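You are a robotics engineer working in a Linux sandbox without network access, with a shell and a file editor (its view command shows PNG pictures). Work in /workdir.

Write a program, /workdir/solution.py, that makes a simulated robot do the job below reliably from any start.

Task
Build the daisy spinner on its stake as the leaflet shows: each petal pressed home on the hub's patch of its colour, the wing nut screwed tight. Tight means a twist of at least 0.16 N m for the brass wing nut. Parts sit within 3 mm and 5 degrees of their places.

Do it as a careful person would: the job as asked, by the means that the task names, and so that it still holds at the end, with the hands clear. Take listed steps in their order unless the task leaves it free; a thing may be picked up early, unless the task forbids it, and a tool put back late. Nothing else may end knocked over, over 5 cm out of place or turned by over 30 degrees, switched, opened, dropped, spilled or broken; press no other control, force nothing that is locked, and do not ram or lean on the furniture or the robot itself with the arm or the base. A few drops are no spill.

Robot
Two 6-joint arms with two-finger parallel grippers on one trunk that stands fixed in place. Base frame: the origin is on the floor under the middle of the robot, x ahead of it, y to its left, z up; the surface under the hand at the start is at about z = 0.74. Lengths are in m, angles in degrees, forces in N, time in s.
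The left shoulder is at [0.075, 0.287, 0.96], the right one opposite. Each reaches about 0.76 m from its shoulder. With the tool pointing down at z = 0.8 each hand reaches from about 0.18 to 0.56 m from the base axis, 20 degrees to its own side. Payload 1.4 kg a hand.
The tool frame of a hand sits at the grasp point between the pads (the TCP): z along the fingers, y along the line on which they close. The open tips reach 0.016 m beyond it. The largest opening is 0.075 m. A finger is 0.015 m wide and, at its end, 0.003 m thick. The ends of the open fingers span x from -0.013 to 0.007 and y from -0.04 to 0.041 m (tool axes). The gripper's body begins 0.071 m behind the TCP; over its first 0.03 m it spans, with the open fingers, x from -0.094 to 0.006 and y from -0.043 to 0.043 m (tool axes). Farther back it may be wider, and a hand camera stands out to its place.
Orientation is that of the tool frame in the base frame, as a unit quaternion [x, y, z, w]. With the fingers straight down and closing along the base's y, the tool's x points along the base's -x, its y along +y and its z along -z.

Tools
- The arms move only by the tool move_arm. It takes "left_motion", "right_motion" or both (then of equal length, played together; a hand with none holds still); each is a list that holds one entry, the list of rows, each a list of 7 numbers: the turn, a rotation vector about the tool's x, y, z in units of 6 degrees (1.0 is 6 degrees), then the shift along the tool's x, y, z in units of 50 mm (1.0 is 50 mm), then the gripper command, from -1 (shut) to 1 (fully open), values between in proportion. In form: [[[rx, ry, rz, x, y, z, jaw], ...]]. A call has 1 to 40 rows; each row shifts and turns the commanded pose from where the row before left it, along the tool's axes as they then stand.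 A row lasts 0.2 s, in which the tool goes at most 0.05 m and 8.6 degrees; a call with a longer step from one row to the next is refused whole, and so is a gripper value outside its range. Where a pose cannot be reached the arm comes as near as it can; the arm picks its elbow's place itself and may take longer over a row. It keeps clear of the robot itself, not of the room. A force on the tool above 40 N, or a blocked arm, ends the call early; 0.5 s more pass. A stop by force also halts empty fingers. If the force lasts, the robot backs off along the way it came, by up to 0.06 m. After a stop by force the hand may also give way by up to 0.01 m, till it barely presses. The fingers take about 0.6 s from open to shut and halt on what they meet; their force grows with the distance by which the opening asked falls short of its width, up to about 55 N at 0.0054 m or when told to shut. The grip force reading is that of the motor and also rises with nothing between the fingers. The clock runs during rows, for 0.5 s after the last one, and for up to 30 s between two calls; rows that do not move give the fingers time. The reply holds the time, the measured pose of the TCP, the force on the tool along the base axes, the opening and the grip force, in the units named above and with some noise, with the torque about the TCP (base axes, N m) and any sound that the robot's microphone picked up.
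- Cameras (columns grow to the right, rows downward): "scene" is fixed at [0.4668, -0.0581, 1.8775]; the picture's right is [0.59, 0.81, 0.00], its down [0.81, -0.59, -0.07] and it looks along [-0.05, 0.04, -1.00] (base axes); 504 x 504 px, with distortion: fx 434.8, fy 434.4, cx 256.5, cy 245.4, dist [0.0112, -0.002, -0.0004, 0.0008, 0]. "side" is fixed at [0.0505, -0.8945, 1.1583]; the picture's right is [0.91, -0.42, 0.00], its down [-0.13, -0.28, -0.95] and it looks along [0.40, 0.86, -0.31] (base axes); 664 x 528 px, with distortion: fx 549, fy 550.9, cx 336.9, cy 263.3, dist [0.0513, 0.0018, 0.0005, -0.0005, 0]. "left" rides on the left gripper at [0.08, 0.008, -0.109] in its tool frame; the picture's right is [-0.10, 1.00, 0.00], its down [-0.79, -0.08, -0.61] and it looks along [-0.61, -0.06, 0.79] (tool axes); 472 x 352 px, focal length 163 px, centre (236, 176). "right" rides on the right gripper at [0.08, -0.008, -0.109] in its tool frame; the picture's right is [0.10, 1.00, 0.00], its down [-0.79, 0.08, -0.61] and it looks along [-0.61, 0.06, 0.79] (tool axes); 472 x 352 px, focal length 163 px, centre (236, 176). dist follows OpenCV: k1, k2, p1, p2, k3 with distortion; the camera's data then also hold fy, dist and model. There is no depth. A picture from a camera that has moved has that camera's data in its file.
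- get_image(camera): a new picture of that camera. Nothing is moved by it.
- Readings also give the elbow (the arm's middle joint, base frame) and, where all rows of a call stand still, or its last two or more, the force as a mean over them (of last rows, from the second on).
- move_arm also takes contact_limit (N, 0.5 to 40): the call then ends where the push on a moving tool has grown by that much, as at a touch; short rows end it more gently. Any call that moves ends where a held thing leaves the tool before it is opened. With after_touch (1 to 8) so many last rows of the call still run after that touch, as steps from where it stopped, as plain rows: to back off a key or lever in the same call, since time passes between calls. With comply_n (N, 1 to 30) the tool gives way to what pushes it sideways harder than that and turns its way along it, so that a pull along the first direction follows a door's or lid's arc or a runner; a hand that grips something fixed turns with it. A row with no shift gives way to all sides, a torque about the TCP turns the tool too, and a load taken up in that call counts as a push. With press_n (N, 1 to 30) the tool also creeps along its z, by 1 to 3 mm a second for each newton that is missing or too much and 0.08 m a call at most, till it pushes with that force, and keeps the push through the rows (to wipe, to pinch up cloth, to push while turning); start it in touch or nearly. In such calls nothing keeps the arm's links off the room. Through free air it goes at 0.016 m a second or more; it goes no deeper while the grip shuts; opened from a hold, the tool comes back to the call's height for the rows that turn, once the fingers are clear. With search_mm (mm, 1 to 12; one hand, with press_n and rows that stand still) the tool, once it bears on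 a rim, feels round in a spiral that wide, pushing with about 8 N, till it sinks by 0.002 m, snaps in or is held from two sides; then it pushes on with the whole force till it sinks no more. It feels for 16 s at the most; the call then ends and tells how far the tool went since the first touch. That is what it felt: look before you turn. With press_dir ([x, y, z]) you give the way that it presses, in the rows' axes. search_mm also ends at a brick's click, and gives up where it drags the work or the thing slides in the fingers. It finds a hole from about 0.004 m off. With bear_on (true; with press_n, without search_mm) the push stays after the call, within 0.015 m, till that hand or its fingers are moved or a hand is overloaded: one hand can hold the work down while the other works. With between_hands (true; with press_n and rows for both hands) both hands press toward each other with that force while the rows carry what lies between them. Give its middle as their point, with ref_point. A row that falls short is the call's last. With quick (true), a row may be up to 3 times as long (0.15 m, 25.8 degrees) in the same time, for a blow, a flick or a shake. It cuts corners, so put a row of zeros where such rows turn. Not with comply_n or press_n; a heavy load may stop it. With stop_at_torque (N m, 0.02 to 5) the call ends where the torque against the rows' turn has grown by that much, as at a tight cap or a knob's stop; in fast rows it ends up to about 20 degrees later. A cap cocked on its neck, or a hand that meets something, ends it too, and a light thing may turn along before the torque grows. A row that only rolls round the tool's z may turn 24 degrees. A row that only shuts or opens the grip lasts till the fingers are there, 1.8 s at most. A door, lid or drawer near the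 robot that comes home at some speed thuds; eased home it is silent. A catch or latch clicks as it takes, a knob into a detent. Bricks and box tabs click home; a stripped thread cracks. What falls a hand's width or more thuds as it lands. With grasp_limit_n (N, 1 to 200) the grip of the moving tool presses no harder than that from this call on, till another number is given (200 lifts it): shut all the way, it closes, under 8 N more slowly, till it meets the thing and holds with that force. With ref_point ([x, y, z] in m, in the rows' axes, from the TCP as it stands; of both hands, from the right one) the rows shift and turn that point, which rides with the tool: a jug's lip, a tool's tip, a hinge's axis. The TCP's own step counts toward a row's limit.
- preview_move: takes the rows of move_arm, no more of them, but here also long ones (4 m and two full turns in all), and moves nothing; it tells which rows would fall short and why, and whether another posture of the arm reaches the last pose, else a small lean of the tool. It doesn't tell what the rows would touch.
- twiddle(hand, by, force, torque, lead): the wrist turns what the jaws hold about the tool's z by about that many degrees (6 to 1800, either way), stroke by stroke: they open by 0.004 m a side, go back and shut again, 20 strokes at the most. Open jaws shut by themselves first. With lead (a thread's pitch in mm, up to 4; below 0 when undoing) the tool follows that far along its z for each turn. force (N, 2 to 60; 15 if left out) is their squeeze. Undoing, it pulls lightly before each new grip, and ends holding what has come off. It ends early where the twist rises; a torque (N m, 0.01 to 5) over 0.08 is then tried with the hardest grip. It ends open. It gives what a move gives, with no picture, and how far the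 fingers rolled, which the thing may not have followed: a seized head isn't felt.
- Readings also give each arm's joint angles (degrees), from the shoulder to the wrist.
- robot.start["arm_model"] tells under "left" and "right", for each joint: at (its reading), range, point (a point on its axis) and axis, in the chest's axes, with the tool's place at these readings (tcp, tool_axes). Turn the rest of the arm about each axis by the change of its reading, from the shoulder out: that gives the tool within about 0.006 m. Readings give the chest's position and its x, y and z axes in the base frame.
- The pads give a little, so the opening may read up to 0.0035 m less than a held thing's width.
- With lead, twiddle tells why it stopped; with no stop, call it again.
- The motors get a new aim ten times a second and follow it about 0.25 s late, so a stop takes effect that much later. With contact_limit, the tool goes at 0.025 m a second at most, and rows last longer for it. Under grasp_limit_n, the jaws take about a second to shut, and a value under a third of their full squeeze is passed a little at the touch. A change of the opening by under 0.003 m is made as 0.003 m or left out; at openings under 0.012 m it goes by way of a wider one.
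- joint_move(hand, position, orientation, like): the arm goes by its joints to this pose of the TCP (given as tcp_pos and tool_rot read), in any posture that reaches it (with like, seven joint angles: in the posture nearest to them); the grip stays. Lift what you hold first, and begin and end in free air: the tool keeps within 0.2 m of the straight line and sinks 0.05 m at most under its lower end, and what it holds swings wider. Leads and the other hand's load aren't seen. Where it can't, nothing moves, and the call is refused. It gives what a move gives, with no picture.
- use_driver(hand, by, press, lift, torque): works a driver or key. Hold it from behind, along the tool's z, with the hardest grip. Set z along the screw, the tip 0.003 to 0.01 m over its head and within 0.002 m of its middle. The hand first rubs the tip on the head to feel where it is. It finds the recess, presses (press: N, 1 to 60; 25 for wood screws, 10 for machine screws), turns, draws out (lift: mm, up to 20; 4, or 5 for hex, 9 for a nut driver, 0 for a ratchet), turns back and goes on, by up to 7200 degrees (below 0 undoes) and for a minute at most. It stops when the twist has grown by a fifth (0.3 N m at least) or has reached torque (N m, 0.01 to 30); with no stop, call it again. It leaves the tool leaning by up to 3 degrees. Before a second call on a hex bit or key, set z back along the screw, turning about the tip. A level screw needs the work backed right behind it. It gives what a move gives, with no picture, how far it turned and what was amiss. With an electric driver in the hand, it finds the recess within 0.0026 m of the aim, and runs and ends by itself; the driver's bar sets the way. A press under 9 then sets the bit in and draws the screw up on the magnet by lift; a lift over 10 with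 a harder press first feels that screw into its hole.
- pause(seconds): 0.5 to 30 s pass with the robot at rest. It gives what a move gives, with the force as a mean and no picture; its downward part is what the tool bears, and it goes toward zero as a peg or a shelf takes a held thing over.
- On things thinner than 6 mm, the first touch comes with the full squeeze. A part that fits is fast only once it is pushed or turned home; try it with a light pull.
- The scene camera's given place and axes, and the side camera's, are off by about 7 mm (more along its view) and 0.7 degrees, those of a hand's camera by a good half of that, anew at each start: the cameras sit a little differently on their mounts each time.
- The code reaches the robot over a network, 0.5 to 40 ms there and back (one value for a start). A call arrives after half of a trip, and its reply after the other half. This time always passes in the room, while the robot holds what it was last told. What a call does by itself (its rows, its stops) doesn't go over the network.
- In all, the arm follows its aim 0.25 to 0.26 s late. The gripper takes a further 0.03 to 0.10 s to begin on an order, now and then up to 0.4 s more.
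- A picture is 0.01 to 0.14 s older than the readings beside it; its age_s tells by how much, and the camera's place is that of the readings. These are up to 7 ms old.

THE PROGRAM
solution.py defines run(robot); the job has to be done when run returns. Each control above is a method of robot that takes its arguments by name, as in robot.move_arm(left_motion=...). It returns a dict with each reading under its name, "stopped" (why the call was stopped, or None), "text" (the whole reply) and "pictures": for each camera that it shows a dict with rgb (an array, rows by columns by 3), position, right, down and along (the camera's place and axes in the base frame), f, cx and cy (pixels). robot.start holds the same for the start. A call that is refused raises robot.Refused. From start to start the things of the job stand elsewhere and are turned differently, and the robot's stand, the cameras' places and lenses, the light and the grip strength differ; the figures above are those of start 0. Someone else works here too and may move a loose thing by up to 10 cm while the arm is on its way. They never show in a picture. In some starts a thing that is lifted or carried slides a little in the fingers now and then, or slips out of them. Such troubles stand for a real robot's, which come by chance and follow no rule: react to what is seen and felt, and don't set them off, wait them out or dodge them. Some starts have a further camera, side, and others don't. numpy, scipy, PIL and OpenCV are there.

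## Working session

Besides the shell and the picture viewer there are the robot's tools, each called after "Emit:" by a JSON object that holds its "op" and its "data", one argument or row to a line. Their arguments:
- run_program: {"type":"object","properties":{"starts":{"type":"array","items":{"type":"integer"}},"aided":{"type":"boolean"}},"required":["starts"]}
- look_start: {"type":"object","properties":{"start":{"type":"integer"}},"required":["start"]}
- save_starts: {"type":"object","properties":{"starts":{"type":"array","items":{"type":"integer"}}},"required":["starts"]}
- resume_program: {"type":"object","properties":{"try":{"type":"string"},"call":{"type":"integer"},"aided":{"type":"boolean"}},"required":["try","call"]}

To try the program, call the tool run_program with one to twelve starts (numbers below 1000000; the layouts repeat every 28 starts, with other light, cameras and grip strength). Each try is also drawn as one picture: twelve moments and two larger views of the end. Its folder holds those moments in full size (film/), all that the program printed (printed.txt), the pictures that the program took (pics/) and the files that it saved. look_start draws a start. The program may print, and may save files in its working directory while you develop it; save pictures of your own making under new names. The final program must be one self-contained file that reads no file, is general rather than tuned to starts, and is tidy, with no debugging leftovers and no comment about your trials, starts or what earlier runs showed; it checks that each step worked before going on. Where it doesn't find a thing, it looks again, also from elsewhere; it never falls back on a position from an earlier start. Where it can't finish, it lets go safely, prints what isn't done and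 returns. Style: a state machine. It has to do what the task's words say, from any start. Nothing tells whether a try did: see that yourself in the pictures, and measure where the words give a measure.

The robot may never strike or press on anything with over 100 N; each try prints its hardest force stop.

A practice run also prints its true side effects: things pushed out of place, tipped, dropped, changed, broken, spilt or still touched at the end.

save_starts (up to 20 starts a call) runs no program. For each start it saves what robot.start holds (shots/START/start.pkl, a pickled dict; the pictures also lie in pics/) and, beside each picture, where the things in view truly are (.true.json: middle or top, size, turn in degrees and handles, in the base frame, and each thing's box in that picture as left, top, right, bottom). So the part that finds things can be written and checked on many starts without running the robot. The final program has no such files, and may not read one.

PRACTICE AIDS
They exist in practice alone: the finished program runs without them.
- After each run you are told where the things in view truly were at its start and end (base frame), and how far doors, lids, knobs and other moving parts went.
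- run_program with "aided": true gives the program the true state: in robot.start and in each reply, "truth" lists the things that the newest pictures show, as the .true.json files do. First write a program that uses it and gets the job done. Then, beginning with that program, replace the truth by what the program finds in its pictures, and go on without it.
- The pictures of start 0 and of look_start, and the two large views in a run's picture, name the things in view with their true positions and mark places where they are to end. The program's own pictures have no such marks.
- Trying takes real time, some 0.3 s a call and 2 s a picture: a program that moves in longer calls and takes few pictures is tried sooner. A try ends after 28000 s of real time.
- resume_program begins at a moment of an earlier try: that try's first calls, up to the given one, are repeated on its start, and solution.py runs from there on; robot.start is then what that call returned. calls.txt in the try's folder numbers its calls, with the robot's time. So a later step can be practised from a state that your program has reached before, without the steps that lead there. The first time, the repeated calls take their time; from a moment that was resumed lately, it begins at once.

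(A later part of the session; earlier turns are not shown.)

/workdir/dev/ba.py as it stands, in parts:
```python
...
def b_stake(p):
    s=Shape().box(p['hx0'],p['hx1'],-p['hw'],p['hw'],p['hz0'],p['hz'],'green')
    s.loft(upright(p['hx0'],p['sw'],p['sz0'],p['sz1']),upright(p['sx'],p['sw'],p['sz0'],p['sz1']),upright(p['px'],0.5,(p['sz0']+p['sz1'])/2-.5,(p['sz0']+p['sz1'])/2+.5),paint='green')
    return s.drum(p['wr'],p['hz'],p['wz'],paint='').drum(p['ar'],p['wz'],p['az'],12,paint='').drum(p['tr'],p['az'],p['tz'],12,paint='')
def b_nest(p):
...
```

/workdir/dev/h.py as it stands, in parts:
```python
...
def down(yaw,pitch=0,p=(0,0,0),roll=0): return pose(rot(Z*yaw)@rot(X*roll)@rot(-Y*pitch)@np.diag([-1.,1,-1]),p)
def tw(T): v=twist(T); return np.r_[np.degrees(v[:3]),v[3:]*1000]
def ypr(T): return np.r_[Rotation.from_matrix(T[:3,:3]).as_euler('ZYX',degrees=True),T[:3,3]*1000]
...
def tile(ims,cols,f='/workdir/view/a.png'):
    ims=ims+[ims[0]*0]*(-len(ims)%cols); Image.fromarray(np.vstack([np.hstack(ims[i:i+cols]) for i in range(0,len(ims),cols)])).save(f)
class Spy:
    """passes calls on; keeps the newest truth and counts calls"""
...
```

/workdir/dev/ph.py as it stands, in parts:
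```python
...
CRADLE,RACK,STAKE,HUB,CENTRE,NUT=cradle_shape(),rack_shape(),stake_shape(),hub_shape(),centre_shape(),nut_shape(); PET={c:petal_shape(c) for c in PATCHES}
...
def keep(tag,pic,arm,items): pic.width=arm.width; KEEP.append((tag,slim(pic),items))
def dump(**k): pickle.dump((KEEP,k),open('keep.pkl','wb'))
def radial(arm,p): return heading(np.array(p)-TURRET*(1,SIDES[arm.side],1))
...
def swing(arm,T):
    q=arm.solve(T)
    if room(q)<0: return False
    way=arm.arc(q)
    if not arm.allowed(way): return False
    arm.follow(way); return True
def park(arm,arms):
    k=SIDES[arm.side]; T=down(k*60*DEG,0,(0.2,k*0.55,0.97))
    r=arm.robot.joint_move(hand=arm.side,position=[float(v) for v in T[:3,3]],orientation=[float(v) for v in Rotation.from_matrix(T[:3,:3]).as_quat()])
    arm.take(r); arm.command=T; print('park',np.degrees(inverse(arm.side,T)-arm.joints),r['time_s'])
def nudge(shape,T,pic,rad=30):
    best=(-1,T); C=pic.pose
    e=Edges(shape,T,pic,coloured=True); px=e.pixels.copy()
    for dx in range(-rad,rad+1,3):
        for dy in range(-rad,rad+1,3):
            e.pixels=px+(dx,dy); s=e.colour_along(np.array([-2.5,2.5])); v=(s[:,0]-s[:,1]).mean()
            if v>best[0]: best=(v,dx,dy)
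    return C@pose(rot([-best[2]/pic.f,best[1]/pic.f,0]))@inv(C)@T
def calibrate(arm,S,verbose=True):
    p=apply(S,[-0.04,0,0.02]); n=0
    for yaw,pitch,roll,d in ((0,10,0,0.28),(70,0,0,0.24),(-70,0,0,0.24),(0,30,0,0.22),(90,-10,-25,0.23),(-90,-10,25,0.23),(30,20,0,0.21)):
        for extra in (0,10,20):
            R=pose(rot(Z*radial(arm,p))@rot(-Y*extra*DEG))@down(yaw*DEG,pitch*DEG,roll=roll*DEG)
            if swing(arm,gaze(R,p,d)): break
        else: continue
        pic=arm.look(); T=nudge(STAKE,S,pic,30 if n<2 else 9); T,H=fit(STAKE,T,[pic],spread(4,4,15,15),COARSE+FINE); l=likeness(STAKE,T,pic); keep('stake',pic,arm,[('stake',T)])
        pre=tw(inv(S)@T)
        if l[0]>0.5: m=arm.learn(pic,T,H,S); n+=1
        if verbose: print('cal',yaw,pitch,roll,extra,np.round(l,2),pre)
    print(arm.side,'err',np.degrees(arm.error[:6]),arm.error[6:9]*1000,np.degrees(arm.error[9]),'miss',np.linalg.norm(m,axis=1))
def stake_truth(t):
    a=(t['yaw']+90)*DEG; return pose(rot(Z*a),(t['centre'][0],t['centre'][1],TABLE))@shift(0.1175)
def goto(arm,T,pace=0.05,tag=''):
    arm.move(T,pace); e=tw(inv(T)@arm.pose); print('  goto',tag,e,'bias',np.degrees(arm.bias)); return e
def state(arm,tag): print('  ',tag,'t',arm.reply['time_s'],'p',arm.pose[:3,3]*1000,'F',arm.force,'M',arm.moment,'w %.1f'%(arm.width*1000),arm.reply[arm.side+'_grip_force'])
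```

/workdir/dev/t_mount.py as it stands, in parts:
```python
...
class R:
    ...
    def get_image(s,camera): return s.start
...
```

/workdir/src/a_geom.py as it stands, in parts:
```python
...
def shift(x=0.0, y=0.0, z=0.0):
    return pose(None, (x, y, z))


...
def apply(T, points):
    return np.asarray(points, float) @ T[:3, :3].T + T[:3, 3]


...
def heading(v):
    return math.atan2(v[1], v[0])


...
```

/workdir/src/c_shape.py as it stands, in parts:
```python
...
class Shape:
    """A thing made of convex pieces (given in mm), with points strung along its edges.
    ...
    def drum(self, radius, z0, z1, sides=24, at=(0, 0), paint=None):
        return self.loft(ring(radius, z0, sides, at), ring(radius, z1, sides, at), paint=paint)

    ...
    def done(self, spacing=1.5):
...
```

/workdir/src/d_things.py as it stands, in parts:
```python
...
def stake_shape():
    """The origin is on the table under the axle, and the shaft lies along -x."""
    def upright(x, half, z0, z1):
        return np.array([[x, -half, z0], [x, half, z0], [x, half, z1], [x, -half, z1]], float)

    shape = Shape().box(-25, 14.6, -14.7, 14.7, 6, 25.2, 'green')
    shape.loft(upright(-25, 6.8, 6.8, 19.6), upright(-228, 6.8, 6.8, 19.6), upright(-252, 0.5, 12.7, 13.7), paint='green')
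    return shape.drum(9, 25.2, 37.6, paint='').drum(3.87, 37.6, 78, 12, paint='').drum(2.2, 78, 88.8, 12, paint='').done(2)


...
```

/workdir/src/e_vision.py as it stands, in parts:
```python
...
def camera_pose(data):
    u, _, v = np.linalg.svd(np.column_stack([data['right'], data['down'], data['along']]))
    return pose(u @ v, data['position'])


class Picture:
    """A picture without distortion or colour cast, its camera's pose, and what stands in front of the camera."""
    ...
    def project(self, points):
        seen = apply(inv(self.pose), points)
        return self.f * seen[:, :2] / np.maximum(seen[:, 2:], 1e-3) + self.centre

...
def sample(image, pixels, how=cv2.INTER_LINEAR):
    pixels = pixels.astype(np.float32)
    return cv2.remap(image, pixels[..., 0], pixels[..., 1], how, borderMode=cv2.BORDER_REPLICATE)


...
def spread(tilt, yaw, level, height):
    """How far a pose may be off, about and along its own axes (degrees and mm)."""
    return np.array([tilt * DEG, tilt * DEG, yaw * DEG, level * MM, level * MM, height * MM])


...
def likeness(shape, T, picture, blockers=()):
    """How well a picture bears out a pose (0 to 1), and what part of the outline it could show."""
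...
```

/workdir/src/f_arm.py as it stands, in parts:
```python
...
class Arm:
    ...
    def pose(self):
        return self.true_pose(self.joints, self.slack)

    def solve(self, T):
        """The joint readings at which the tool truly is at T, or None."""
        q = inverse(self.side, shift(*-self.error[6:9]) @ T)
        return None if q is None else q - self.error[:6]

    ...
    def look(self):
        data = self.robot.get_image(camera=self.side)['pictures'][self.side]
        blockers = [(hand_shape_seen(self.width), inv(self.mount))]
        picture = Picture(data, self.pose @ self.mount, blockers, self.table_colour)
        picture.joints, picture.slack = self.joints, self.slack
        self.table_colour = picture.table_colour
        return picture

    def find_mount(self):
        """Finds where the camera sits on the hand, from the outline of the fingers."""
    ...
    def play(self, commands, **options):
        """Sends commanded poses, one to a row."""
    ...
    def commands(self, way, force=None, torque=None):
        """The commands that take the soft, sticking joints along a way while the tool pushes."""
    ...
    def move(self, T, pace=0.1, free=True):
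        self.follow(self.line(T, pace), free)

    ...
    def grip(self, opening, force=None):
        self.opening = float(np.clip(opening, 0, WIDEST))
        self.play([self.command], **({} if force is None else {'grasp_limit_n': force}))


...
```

View /workdir/view/a.png

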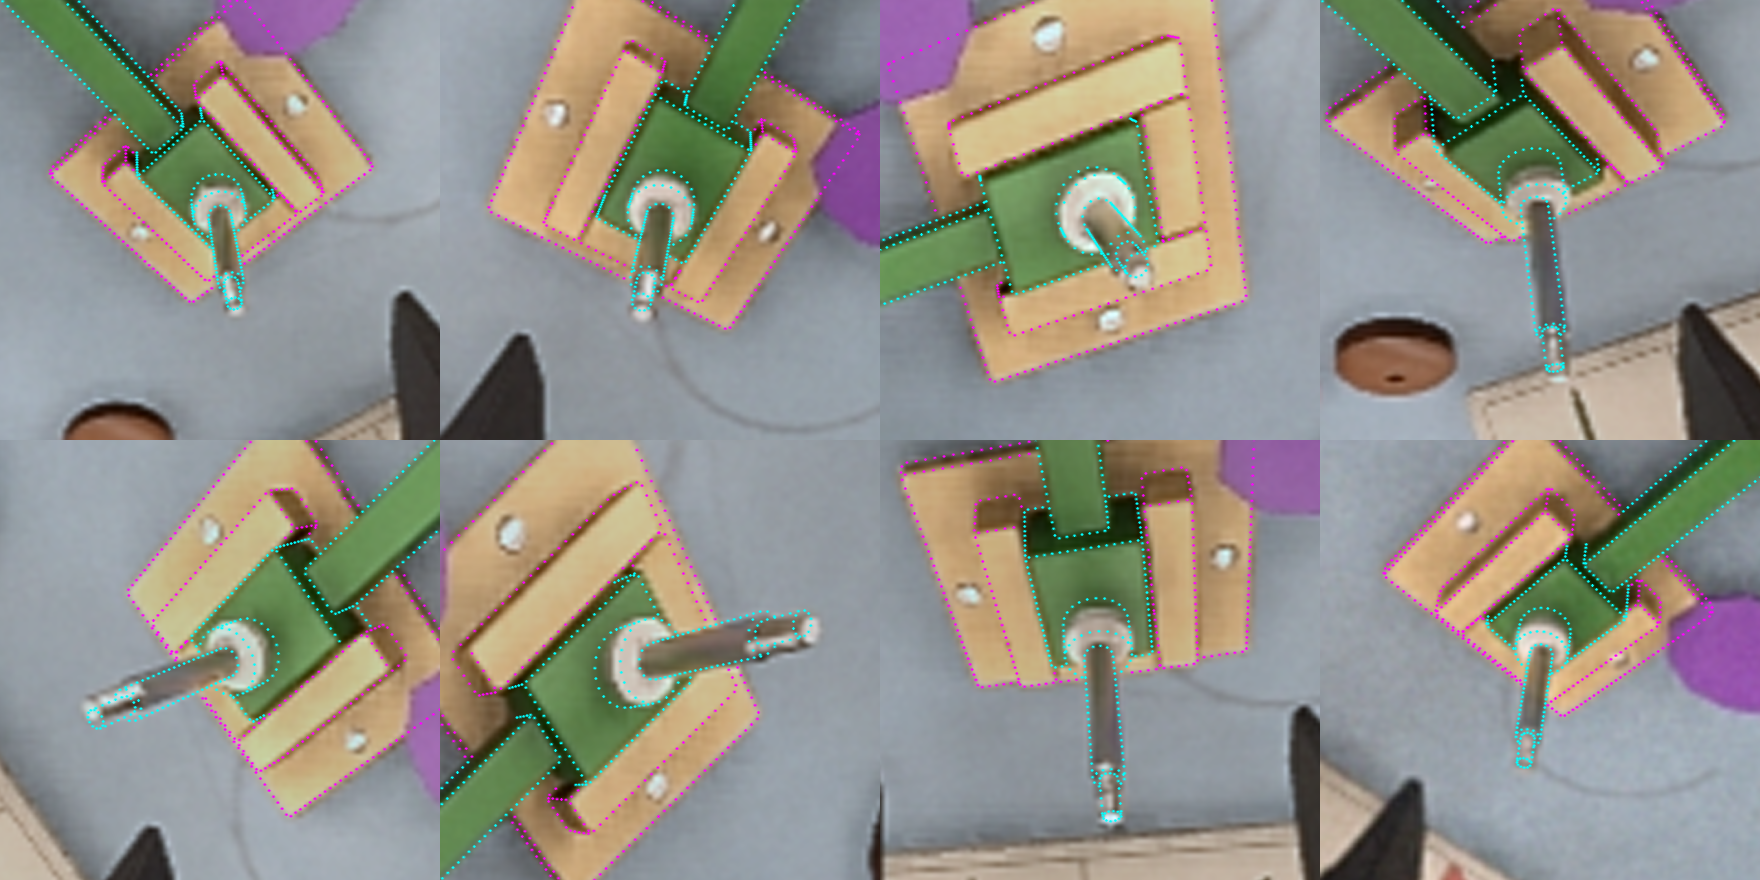

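```bash
cd /workdir && sed -n 60,125p dev/ba.py
```

```text
        if 'stake' in name: new=[('stake',None,[stake_truth(t)]),('nest',None,[stake_truth(t)])]
        elif 'hub' in name: new=[('hub',None,[flat])]
        elif 'centre' in name: new=[('centre',None,[flat])]
        elif 'rack' in name: new=[('rack',None,[flat])]
        elif 'nut' in name: new=[('nut',None,[pose(rot(Z*yaw)@rot(X*s*90*DEG),c)@shift(z=-0.0125) for s in (1,-1)])]
        elif 'petal' in name and t['tilt'] in (0,13): col=name.split()[0]; new=[('petal',col,[pose(rot(Z*(yaw+PATCHES[col]*DEG))@rot(-X*t['tilt']*DEG),c)@shift(-0.049,0,-0.0073)])]
        for kind,col,Ts in new:
            sh=make(kind,col); P=apply(Ts[0],sh.middle); vs=[p for p in mine if p.shows(P[None],border=15)[0] and np.linalg.norm(p.pose[:3,3]-P)<(0.3 if kind in('stake','nest','rack') else 0.25)]
            if len(vs)<2: continue
            res=[]
            for T in Ts:
                T,_=fit(sh,T,vs,spread(2,2,3,3) if kind in('petal','nut') else spread(0.1,1,2,0.3),(4,)+FINE); res.append((np.mean([likeness(sh,T,p)[0] for p in vs]),T))
            l,T=max(res,key=lambda x:x[0]); vs=[p for p in vs if likeness(sh,T,p)[0]>0.45]
            if len(vs)>=2: objs.append(dict(kind=kind,col=col,T=T,vs=vs,run=r,name=name,T0=Ts[0]))
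            else: print('drop',r,name,l)
    for p in mine: p.shares={}
print(len(pics),len(objs),sum(len(o['vs']) for o in objs))
ix={};N=0
def alloc(k,n):
    global N; ix[k]=np.arange(N,N+n); N+=n
for k in PAR: alloc(k,len(PAR[k]))
for o in objs: alloc(id(o),6)
for a in arms: alloc(id(a),10)
for p in pics: alloc(id(p),6)
PS=np.r_[[0.06*DEG]*3,[0.3*MM]*3]
def adj(T): R,t=T[:3,:3],T[:3,3]; return np.block([[R,np.zeros((3,3))],[cross_matrix(t)@R,R]])
for reach in (2,1.75,1.5,1.5,1.25):
    H=np.zeros((N,N)); g=np.zeros(N); D={k:derivs(k) for k in PAR}; stats={}
    for k in PAR: H[ix[k],ix[k]]+=[1e6 if n in FIX.get(k,()) else 0.3 for n in PAR[k]]
    for a in arms: H[ix[id(a)],ix[id(a)]]+=ERROR_SPREAD**-2; g[ix[id(a)]]+=(a.error-USUAL_ERROR)/ERROR_SPREAD**2
    for p in pics:
        cam=lambda e:p.arm.true_pose(p.joints,p.slack,e)@p.arm.mount@untwist(p.d); p.pose=cam(p.arm.error)
        p.J=np.column_stack([twist(inv(p.pose)@cam(p.arm.error+1e-6*e))/1e-6 for e in np.eye(10)]); H[ix[id(p)],ix[id(p)]]+=PS**-2; g[ix[id(p)]]+=p.d/PS**2
    for o in objs:
        o['sh']=make(o['kind'],o['col'])
    for o in objs:
        sh=o['sh']; T=o['T']; i=ix[id(o)]
        sg=spread(0.02,1,1 if o['kind']!='nest' else 5,0.05) if o['kind'] in('hub','centre','rack','nest','stake') else spread(50,50,50,50)
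        if o['kind']=='centre': sg[2]=1e-4
        H[i,i]+=sg**-2; g[i]+=twist(inv(o['T0'])@T)/sg**2*(o['kind'] not in('nut',))
        bl=[(b['sh'],b['T']) for b in objs if b['run']==o['run'] and b is not o and np.linalg.norm(b['T'][:3,3]-T[:3,3])<0.15]
        for p in o['vs']:
            k,_=sh.edges_seen(apply(inv(T),p.pose[:3,3])); k=k[p.shows(apply(T,sh.points[k]),bl)]; e=Edges(sh,T,p,bl)
            if len(k)<5: continue
            off,w=e.find_contrasts(reach); local=inv(p.pose)@T; seen=apply(local,e.points); flat=seen[:,:2]/seen[:,2:]
            push=(np.column_stack([e.across,-np.sum(e.across*flat,1)])*p.f/seen[:,2:])@local[:3,:3]; Jo=np.hstack([np.cross(e.points,push),push]); Jc=-Jo@adj(inv(local))
            J=np.hstack([np.einsum('ni,nik->nk',push,D[o['kind']][1][k]),Jo,Jc@p.J,Jc]); stats.setdefault(o['kind'],[]).append(abs(off[w>0])); w=w/(1+(off/(0.3*reach))**2)/0.8**2
            ii=np.r_[ix[o['kind']],i,ix[id(p.arm)],ix[id(p)]]; H[np.ix_(ii,ii)]+=J.T@(J*w[:,None]); g[ii]+=J.T@(w*-off)
    x=-np.linalg.solve(H,g)*1.3
    for k in PAR:
        for n,v in zip(PAR[k],x[ix[k]]): PAR[k][n]+=v
    for o in objs: o['T']=o['T']@untwist(x[ix[id(o)]])
    for a in arms: a.error+=x[ix[id(a)]]
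    for p in pics: p.d+=x[ix[id(p)]]
    print(reach,{k:round(float(np.median(np.concatenate(v))),2) for k,v in stats.items()})
sd=np.sqrt(np.diag(np.linalg.inv(H)))
for k in PAR: print(k,' '.join(f'{n}={v:.2f}'+(f'({s:.1f})' if s>0.25 else '') for (n,v),s in zip(PAR[k].items(),sd[ix[k]])))
for a in arms: print(a.side,np.degrees(a.error[:6]),a.error[6:9]*1000,np.degrees(a.error[9]).round(2))
d=np.array([p.d for p in pics]); print('view',np.degrees(d[:,:3].std(0)),d[:,3:].std(0)*1000)
for o in objs:
    if o['kind'] in('petal','nut','stake','nest') and o['run'] in(1,19): print(o['run'],o['name'],o['kind'],len(o['vs']),ypr(o['T']))
pickle.dump(PAR,open('dev/par.pkl','wb')); ims=[]
for kind,n in (('stake',2),('nest',1),('petal',4),('centre',2),('nut',2),('rack',1)):
    c=sorted([(np.linalg.norm(p.pose[:3,3]-o['T'][:3,3]),j,o,p) for j,o in enumerate(objs) if o['kind']==kind for p in o['vs']],key=lambda x:x[0])[:3*n:3]
    ims+=[overlay(p,[(o['sh'],o['T'])],*((55,440,apply(o['T'],[0,0,0.04])) if kind in('stake','nest') else ())) for _,_,o,p in c]
tile(ims,4)
```

```bash
cd /workdir && python3 - <<'EOF'
import pickle
s=open('dev/ba.py').read()
s=s.replace("s.drum(p['wr'],p['hz'],p['wz'],paint='').drum(p['ar'],p['wz'],p['az'],12,paint='')","s.drum(p['wr'],p['w0'],p['wz'],paint='').drum(p['ar'],p['hz'],p['az'],12,paint='')")
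open('dev/ba.py','w').write(s)
P=pickle.load(open('dev/par.pkl','rb')); P['stake'].update(w0=34,wz=38,hz=26,sz0=7,sz1=21,az=78,tz=89); P['nest'].update(cz=6,rz=20,qz=18)
pickle.dump(P,open('dev/par.pkl','wb'))
EOF
time python3 dev/ba.py | head -14
```

```text
142 45 305
2 {'hub': 0.47, 'centre': 0.42, 'petal': 0.36, 'nut': 0.44, 'stake': 0.39, 'nest': 0.42, 'rack': 0.47}
1.75 {'hub': 0.26, 'centre': 0.21, 'petal': 0.24, 'nut': 0.32, 'stake': 0.23, 'nest': 0.3, 'rack': 0.25}
1.5 {'hub': 0.2, 'centre': 0.16, 'petal': 0.21, 'nut': 0.28, 'stake': 0.2, 'nest': 0.27, 'rack': 0.22}
1.5 {'hub': 0.17, 'centre': 0.15, 'petal': 0.19, 'nut': 0.24, 'stake': 0.2, 'nest': 0.26, 'rack': 0.21}
1.25 {'hub': 0.16, 'centre': 0.15, 'petal': 0.19, 'nut': 0.21, 'stake': 0.18, 'nest': 0.25, 'rack': 0.21}
stake hx0=-24.97 hx1=14.49 hw=14.69 hz0=6.00 hz=24.65 sw=6.81 sz0=6.45 sz1=19.07 sx=-228.45(0.3) px=-253.29(0.3) wr=9.27 wz=32.22 ar=3.89 az=75.72 tr=1.74 tz=88.72 w0=32.18
nest cx=39.64 cw=44.51 cz=4.84 ex=17.02 ex1=28.12 ri=16.08 ro=27.53 rz=18.28 rx0=-29.04 rx1=28.10 qx0=-169.97 qx1=-130.89 qr0=-170.13 qr1=-130.72 qw=29.60 qi=7.93 qo=17.66 qz=16.60
hub R=44.28 t=11.40 rb=12.16 h=23.44 rh=4.24 a0=16.60 a1=42.85 w=7.96 pz=11.39 p1=23.62 p2=34.66 rp=2.51 hp=19.13
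petal x0=-11.90 x1=31.75 w=6.87 H=11.19 sep=5.49 rh=2.87 tw=27.23 zc=6.89 th=0.89 b0=32.13 v0=6.82 b1=48.25 v1=17.01 b2=70.00 v2=23.47 b3=89.97 v3=21.94 b4=104.04 v4=12.91 b5=109.64 v5=0.52(0.3)
centre r=28.01 h=9.47 h1=14.00 h2=15.72 rh=4.17
nut r=8.45 h=14.06 th=1.54 az=3.10 gz=12.36(0.3) bx=15.10 bz=2.15 cx=19.98 cz=8.78(0.4) dx=22.76 dz=20.32 ex=18.74 ez=24.64 fx=12.56 fz=21.17(0.3)
rack a=59.95 b=89.83 t=6.90 sp=62.15 x0=-51.85 x1=29.82 w=3.73 h=21.97
left [-0.62 -0.18  0.5   2.61  1.15  2.01] [12.11 -0.51  0.35] 0.16
real	0m16.530s
user	0m16.331s
sys	0m0.589s
```

View /workdir/view/a.png

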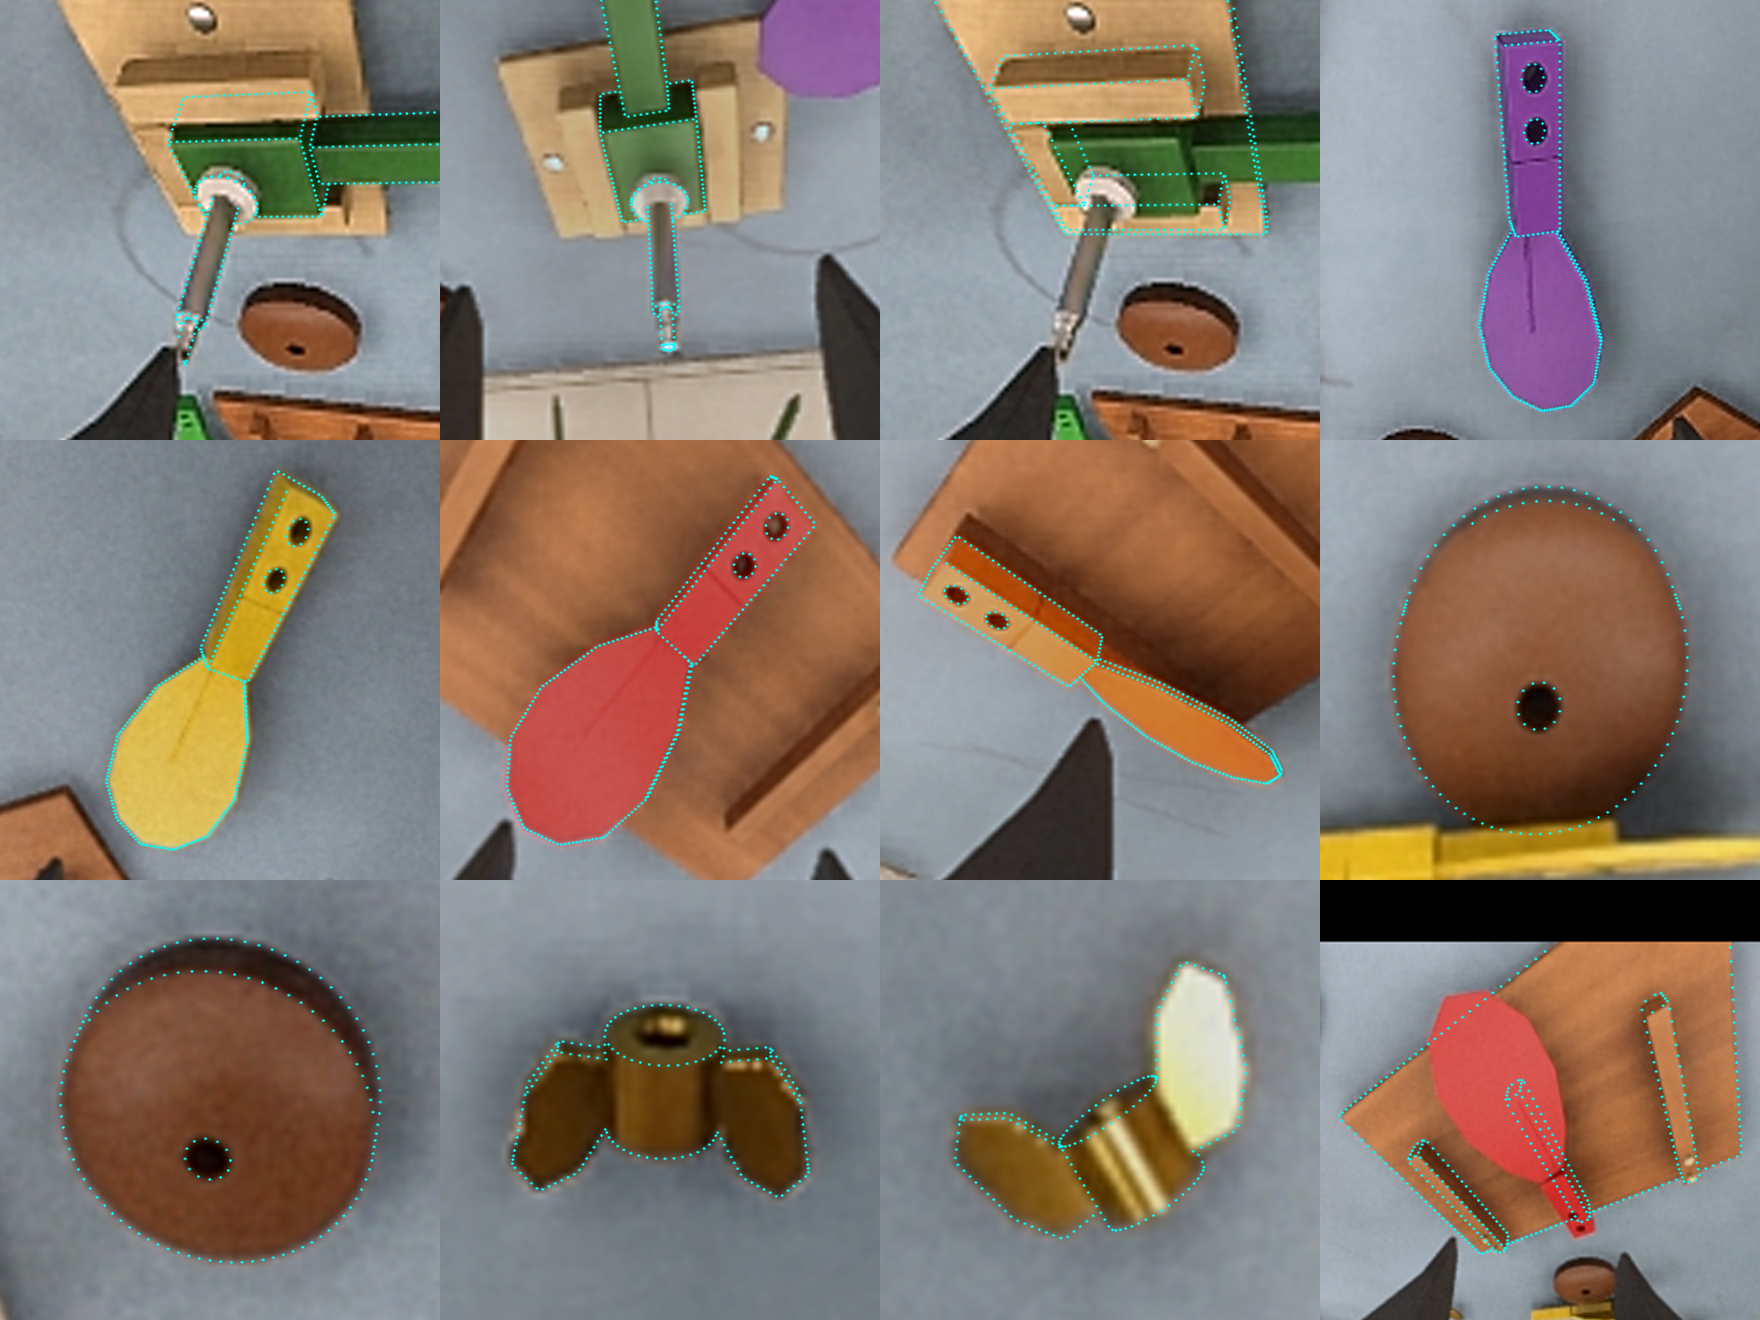

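```bash
cd /workdir && python3 - <<'EOF'
s=open('src/d_things.py').read()
s=s.replace("shape.drum(9, 25.2, 37.6, paint='').drum(3.87, 37.6, 78, 12, paint='').drum(2.2, 78, 88.8, 12, paint='').done(2)","shape.drum(9, 32.5, 37.8, paint='').drum(3.9, 25, 76, 12, paint='').drum(2.2, 76, 88.8, 12, paint='').done(2)")
s=s.replace("14.7, 6, 25.2, 'green')","14.7, 6, 25, 'green')").replace("6.8, 6.8, 19.6), upright(-228, 6.8, 6.8, 19.6)","6.8, 6.6, 19.4), upright(-228, 6.8, 6.6, 19.4)")
open('src/d_things.py','w').write(s)
EOF
ls runs/005_start1/pics | head -50; ls runs/006_start3/pics | head; ls runs/004_start1/pics; ls view
```

```text
000_left.json
000_left.png
000_right.json
000_right.png
000_scene.json
000_scene.png
000_side.json
000_side.png
004_left.json
004_left.png
007_left.json
007_left.png
011_left.json
011_left.png
017_left.json
017_left.png
022_left.json
022_left.png
026_left.json
026_left.png
031_left.json
031_left.png
036_left.json
036_left.png
041_left.json
041_left.png
046_left.json
046_left.png
050_left.json
050_left.png
055_left.json
055_left.png
060_left.json
060_left.png
065_left.json
065_left.png
069_left.json
069_left.png
074_left.json
074_left.png
077_left.json
077_left.png
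081_left.json
081_left.png
085_left.json
085_left.png
088_left.json
088_left.png
094_right.json
094_right.png
000_left.json
000_left.png
000_right.json
000_right.png
000_scene.json
000_scene.png
000_side.json
000_side.png
003_scene.json
003_scene.png
000_left.json
000_left.png
000_right.json
000_right.png
000_scene.json
000_scene.png
000_side.json
000_side.png
024_left.json
024_left.png
028_right.json
028_right.png
a.png
b.png
c.png
truth.txt
```

```bash
cd /workdir && python3 - <<'EOF'
exec(open('/workdir/dev/ph.py').read())
import json
# rectified leaflet from the side camera for several starts
ims=[]
for s in range(0,28):
    st=pickle.load(open(f'shots/{s}/start.pkl','rb'))
    t=[t for t in json.load(open(glob.glob(f'shots/{s}/pics/*scene.true.json')[0]))['things'] if 'leaflet' in t['name']][0]
    d=st['pictures']['scene']; p=Picture(d,camera_pose(d))
    T=pose(rot(Z*t['yaw']*DEG),t['centre'])
    u,v=np.meshgrid(np.linspace(-0.23,0.23,440),np.linspace(0.15,-0.15,280))
    P=np.stack([u,v*0.193/0.3,v*0.265/0.3],-1).reshape(-1,3)
    im=sample(p.rgb,p.project(apply(T,P)).reshape(280,440,2),cv2.INTER_CUBIC); ims.append(np.clip(im,0,255).astype(np.uint8))
tile(ims[:20],4)
EOF
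```

```text
Traceback (most recent call last):
  File "<stdin>", line 7, in <module>
IndexError: list index out of range
```

View /workdir/view/a.png

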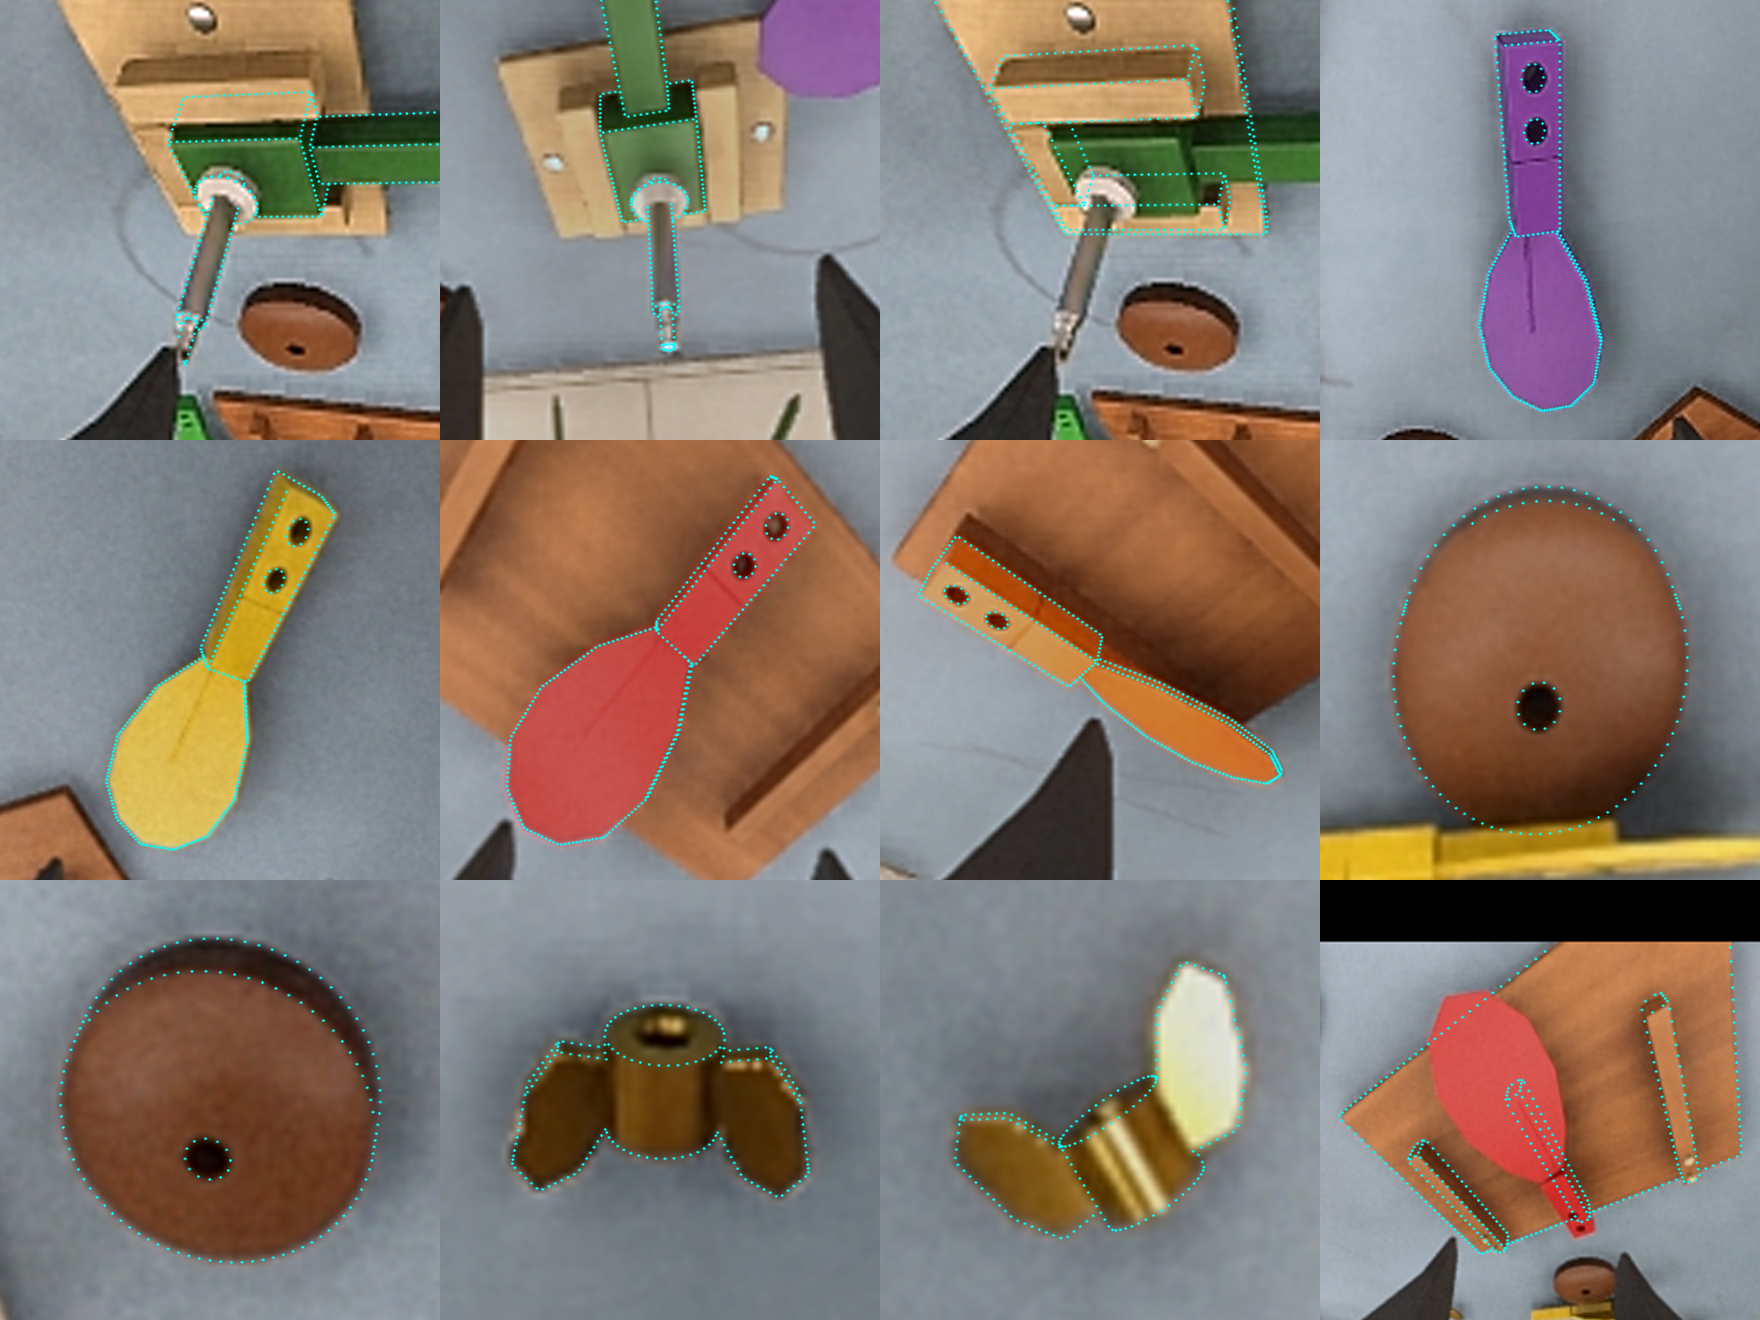

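```bash
cd /workdir && python3 - <<'EOF'
exec(open('/workdir/dev/h.py').read())
ims=[np.array(Image.open(f).convert('RGB').resize((944,704),Image.BICUBIC)) for f in ('runs/004_start1/pics/024_left.png','runs/004_start1/pics/028_right.png')]
tile(ims,2)
EOF
```

```text
(no output)
```

View /workdir/view/a.png

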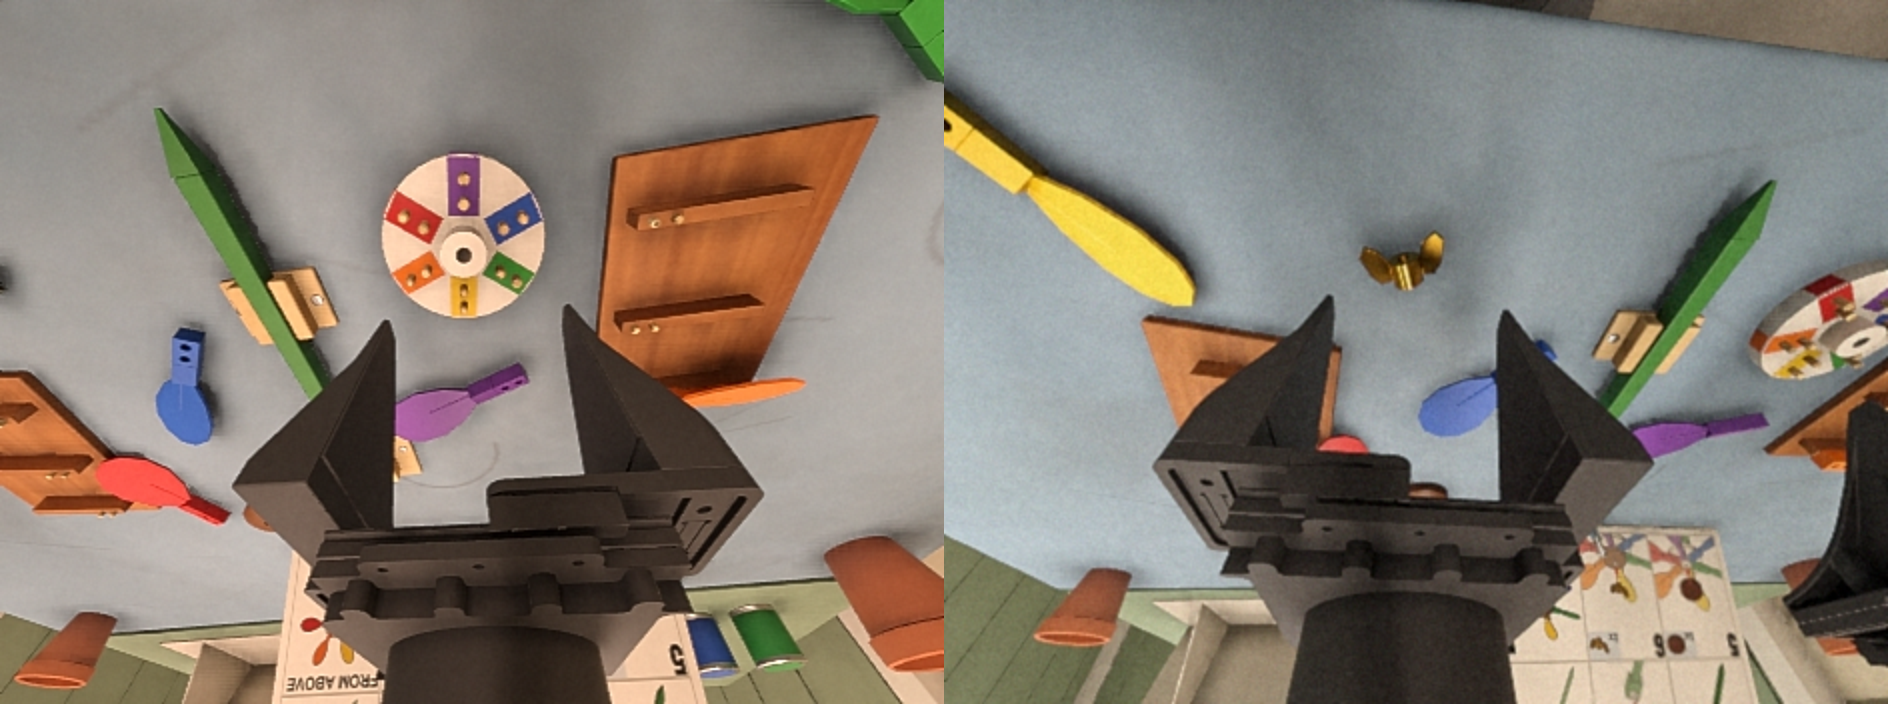

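```bash
cd /workdir && python3 - <<'EOF'
exec(open('/workdir/dev/h.py').read())
import json
best=[]
for f in glob.glob('runs/00[357]*/pics/*[tt].json'):
    if 'true' in f: continue
    d=json.load(open(f)); a=np.array(d['along']); best.append((a[0],f))
best.sort(reverse=True); print(best[:4])
ims=[np.array(Image.open(f.replace('.json','.png')).convert('RGB').resize((944,704),Image.BICUBIC)) for _,f in best[:2]]
tile(ims,2)
EOF
```

```text
[(np.float64(0.9972), 'runs/007_start1/pics/178_left.json'), (np.float64(0.9543), 'runs/005_start1/pics/022_left.json'), (np.float64(0.9533), 'runs/005_start1/pics/069_left.json'), (np.float64(0.9205), 'runs/005_start1/pics/135_right.json')]
```

View /workdir/view/a.png

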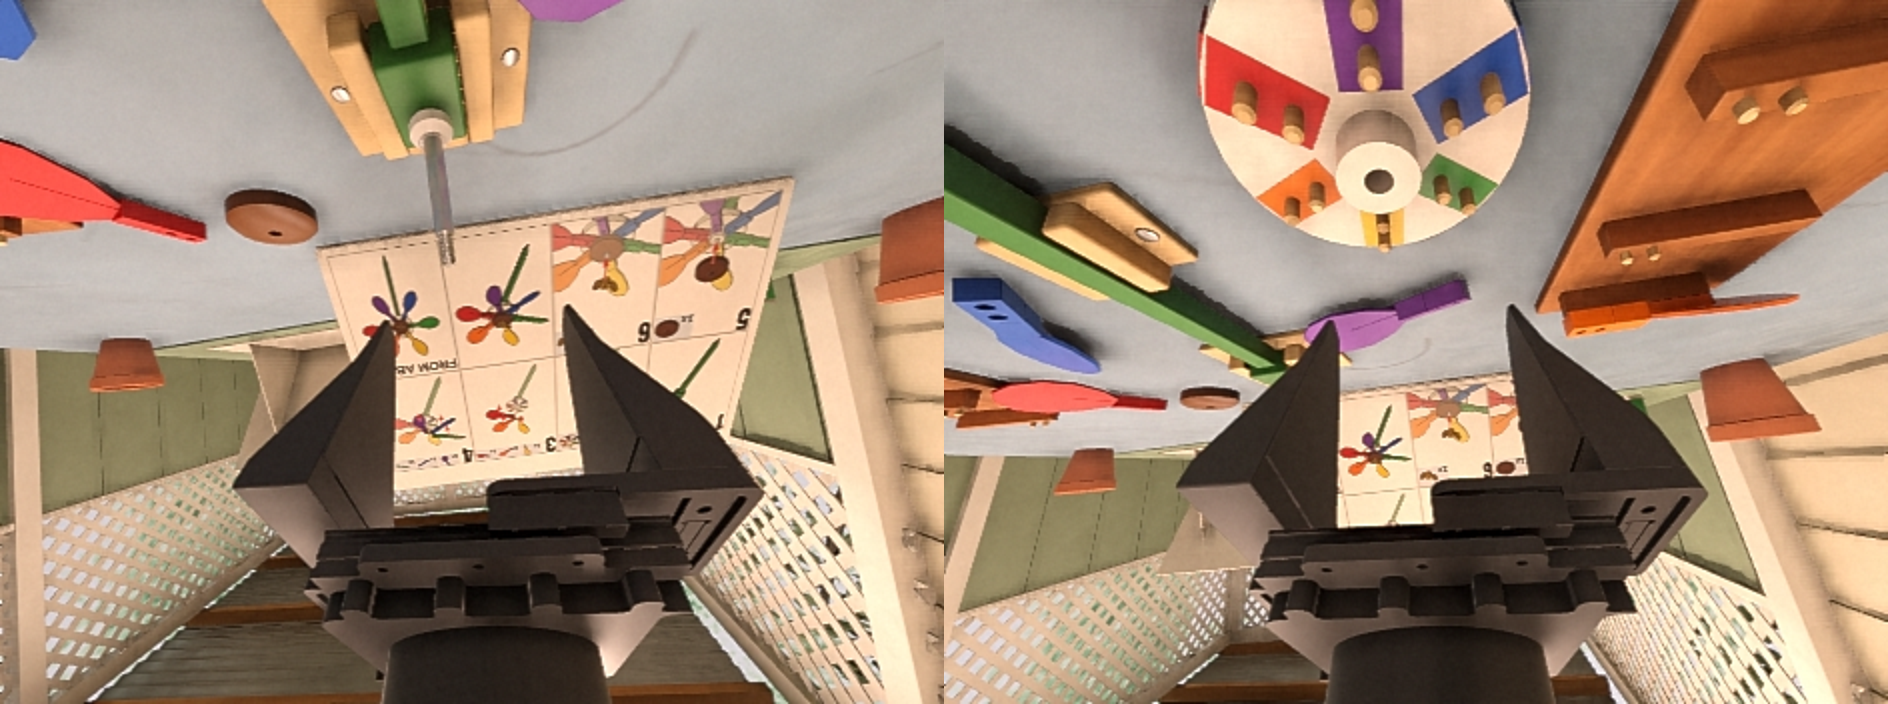

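```bash
cd /workdir && head -8 runs/009_start1/calls.txt && tail -3 runs/009_start1/calls.txt && python3 - <<'EOF'
p=open('dev/ph.py').read()
p=p.replace("pic=arm.look(); T=nudge(STAKE,S,pic,30 if n<2 else 9); T,H=fit(STAKE,T,[pic],spread(4,4,15,15),COARSE+FINE); l=likeness(STAKE,T,pic); keep('stake',pic,arm,[('stake',T)])",
"pic=arm.look(); T=nudge(BOTH,S,pic,30 if n<2 else 9); T,H=fit(BOTH,T,[pic],spread(4,4,15,15),COARSE); T,H=fit(CRADLE,T,[pic],spread(4,4,15,15),FINE,[(STAKE,T)]); l=likeness(CRADLE,T,pic,[(STAKE,T)]); keep('stake',pic,arm,[('cradle',T)])")
p+='''
def joined(*ss):
    s=Shape()
    for o in ss: s.pieces+=o.pieces; s.corners+=o.corners; s.lines+=o.lines; s.patches+=o.patches
    return s.done(2.5)
BOTH=joined(STAKE,CRADLE)
SH=dict(cradle=CRADLE,rack=RACK,stake=STAKE,hub=HUB,centre=CENTRE,nut=NUT,**PET)
def save(name,robot,A,W):
    pickle.dump((robot.n,{h:{k:v for k,v in a.__dict__.items() if k!='robot'} for h,a in A.items()},W,robot.truth),open(f'/workdir/dev/ck_{name}.pkl','wb')); print('CHECKPOINT',name,os.path.basename(os.getcwd()),robot.n)
def load(name,robot):
    n,As,W,tr=pickle.load(open(f'/workdir/dev/ck_{name}.pkl','rb')); A={}; robot.n=n; robot.truth=tr
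    for h,d in As.items(): a=A[h]=Arm.__new__(Arm); a.__dict__.update(d); a.robot=robot
    return A,W
def petal_truth(t):
    col=t['name'].split()[0]; return pose(rot(Z*(t['yaw']+PATCHES[col])*DEG)@rot(-X*t['tilt']*DEG),t['centre'])@shift(-0.049,0,-0.0073)
def see(a,W,names,sp=None,tag='',reaches=COARSE[2:]+FINE):
    pic=a.look()
    for n in names:
        bl=[(SH[m],T) for m,T in W.items() if m!=n and m in SH]; T0=W[n]
        W[n],F=fit(SH[n],W[n],[pic],spread(2,4,3,3) if sp is None else sp,reaches,bl); print('   see',tag,n,ypr(W[n]),'moved',tw(inv(T0)@W[n]),np.round(likeness(SH[n],W[n],pic,bl),2))
    keep(tag,pic,a,[(n,W[n]) for n in names]); return pic
def push(a,T,F,M=None,n=3):
    """hold pose T while pushing with force F (on the thing)"""
    q=a.solve(T); a.lead=np.zeros(6); a.play(a.commands([q],np.array(F,float),M)*n)
'''
open('dev/ph.py','w').write(p)
EOF
cat > solution.py <<'EOF'
exec(open('/workdir/dev/ph.py').read())
def run(robot):
    robot=Spy(robot); A={h:Arm(robot,h) for h in SIDES}; tr=dict(robot.truth); W={}
    try:
        for a in A.values(): a.find_mount()
        for a in A.values(): park(a,0)
        robot.get_image(camera='scene'); tr=dict(robot.truth)
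        S=W['cradle']=W['stake']=stake_truth(tr['spinner stake'])
        for h in ('right','left'):
            a=A[h]; k=SIDES[h]; swing(a,down(-k*20*DEG,0,(0.33,k*0.2,0.95))); calibrate(a,S,False)
            if h=='right': swing(a,down(-k*20*DEG,0,(0.33,k*0.2,0.95))); swing(a,down(k*60*DEG,0,(0.2,k*0.55,0.97)))
        for c in PATCHES: W[c]=petal_truth(tr[c+' petal'])
        t=tr['spinner hub']; H=W['hub']=pose(rot(Z*t['yaw']*DEG),(t['centre'][0],t['centre'][1],TABLE))
        yaw=radial(a,H[:3,3])-20*DEG; yaw=t['yaw']*DEG+30*DEG+60*DEG*round((yaw-t['yaw']*DEG-30*DEG)/(60*DEG))
        swing(a,down(yaw,0,H[:3,3]+0.12*Z)); a.grip(0.031)
        for z in (0.09,0.05):
            goto(a,down(yaw,0,W['hub'][:3,3]+z*Z),0.1); see(a,W,['hub'],spread(1,3,4,2))
        goto(a,down(yaw,0,W['hub'][:3,3]+(0.016+TIP)*Z),0.03); state(a,'pre'); see(a,W,['hub'])
        a.grip(0,30); state(a,'gripped'); held=inv(a.pose)@W['hub']; held[1,3]=0
        goto(a,shift(z=0.12)@a.pose,0.1); state(a,'lifted'); W['hub']=a.pose@held; see(a,W,['hub']); held=inv(a.pose)@W['hub']
        yaw=radial(a,S[:3,3])+30*DEG
        def over(z): 
            D=down(yaw,0); h=D@held; return pose(rot(Z*heading(h[:3,0])),S[:3,3]+z*Z)@inv(held)
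        print(swing(a,over(0.11))); goto(a,over(0.094),0.03); W['hub']=a.pose@held; see(a,W,['hub','stake'],spread(1,1,2,1),'over',FINE); held=inv(a.pose)@W['hub']
        for z in (0.085,0.07,0.05,0.036):
            a.move(over(z),0.02,free=False); state(a,'down %.3f'%z); print('      rel',tw(inv(S)@a.pose@held))
        W['hub']=a.pose@held; see(a,W,['hub'],tag='on')
        a.grip(0.030); state(a,'open'); goto(a,shift(z=0.04)@a.pose,0.04); see(a,W,['hub','stake'],tag='released'); goto(a,shift(z=0.04)@a.pose,0.08)
        save('hub',robot,A,W); see(a,W,['hub','stake'],tag='released'); print(robot.truth['spinner hub'],robot.truth['spinner stake'])
    except Exception:
        import traceback; traceback.print_exc()
    dump()
EOF
```

```text
1 0.1 s get_image
2 0.1 s get_image
3 1.7 s joint_move
4 3.5 s joint_move
5 3.5 s preview_move
6 8.3 s move_arm
7 8.3 s get_image
8 8.4 s preview_move
50 69.8 s move_arm
51 71.5 s move_arm
52 71.5 s get_image
```

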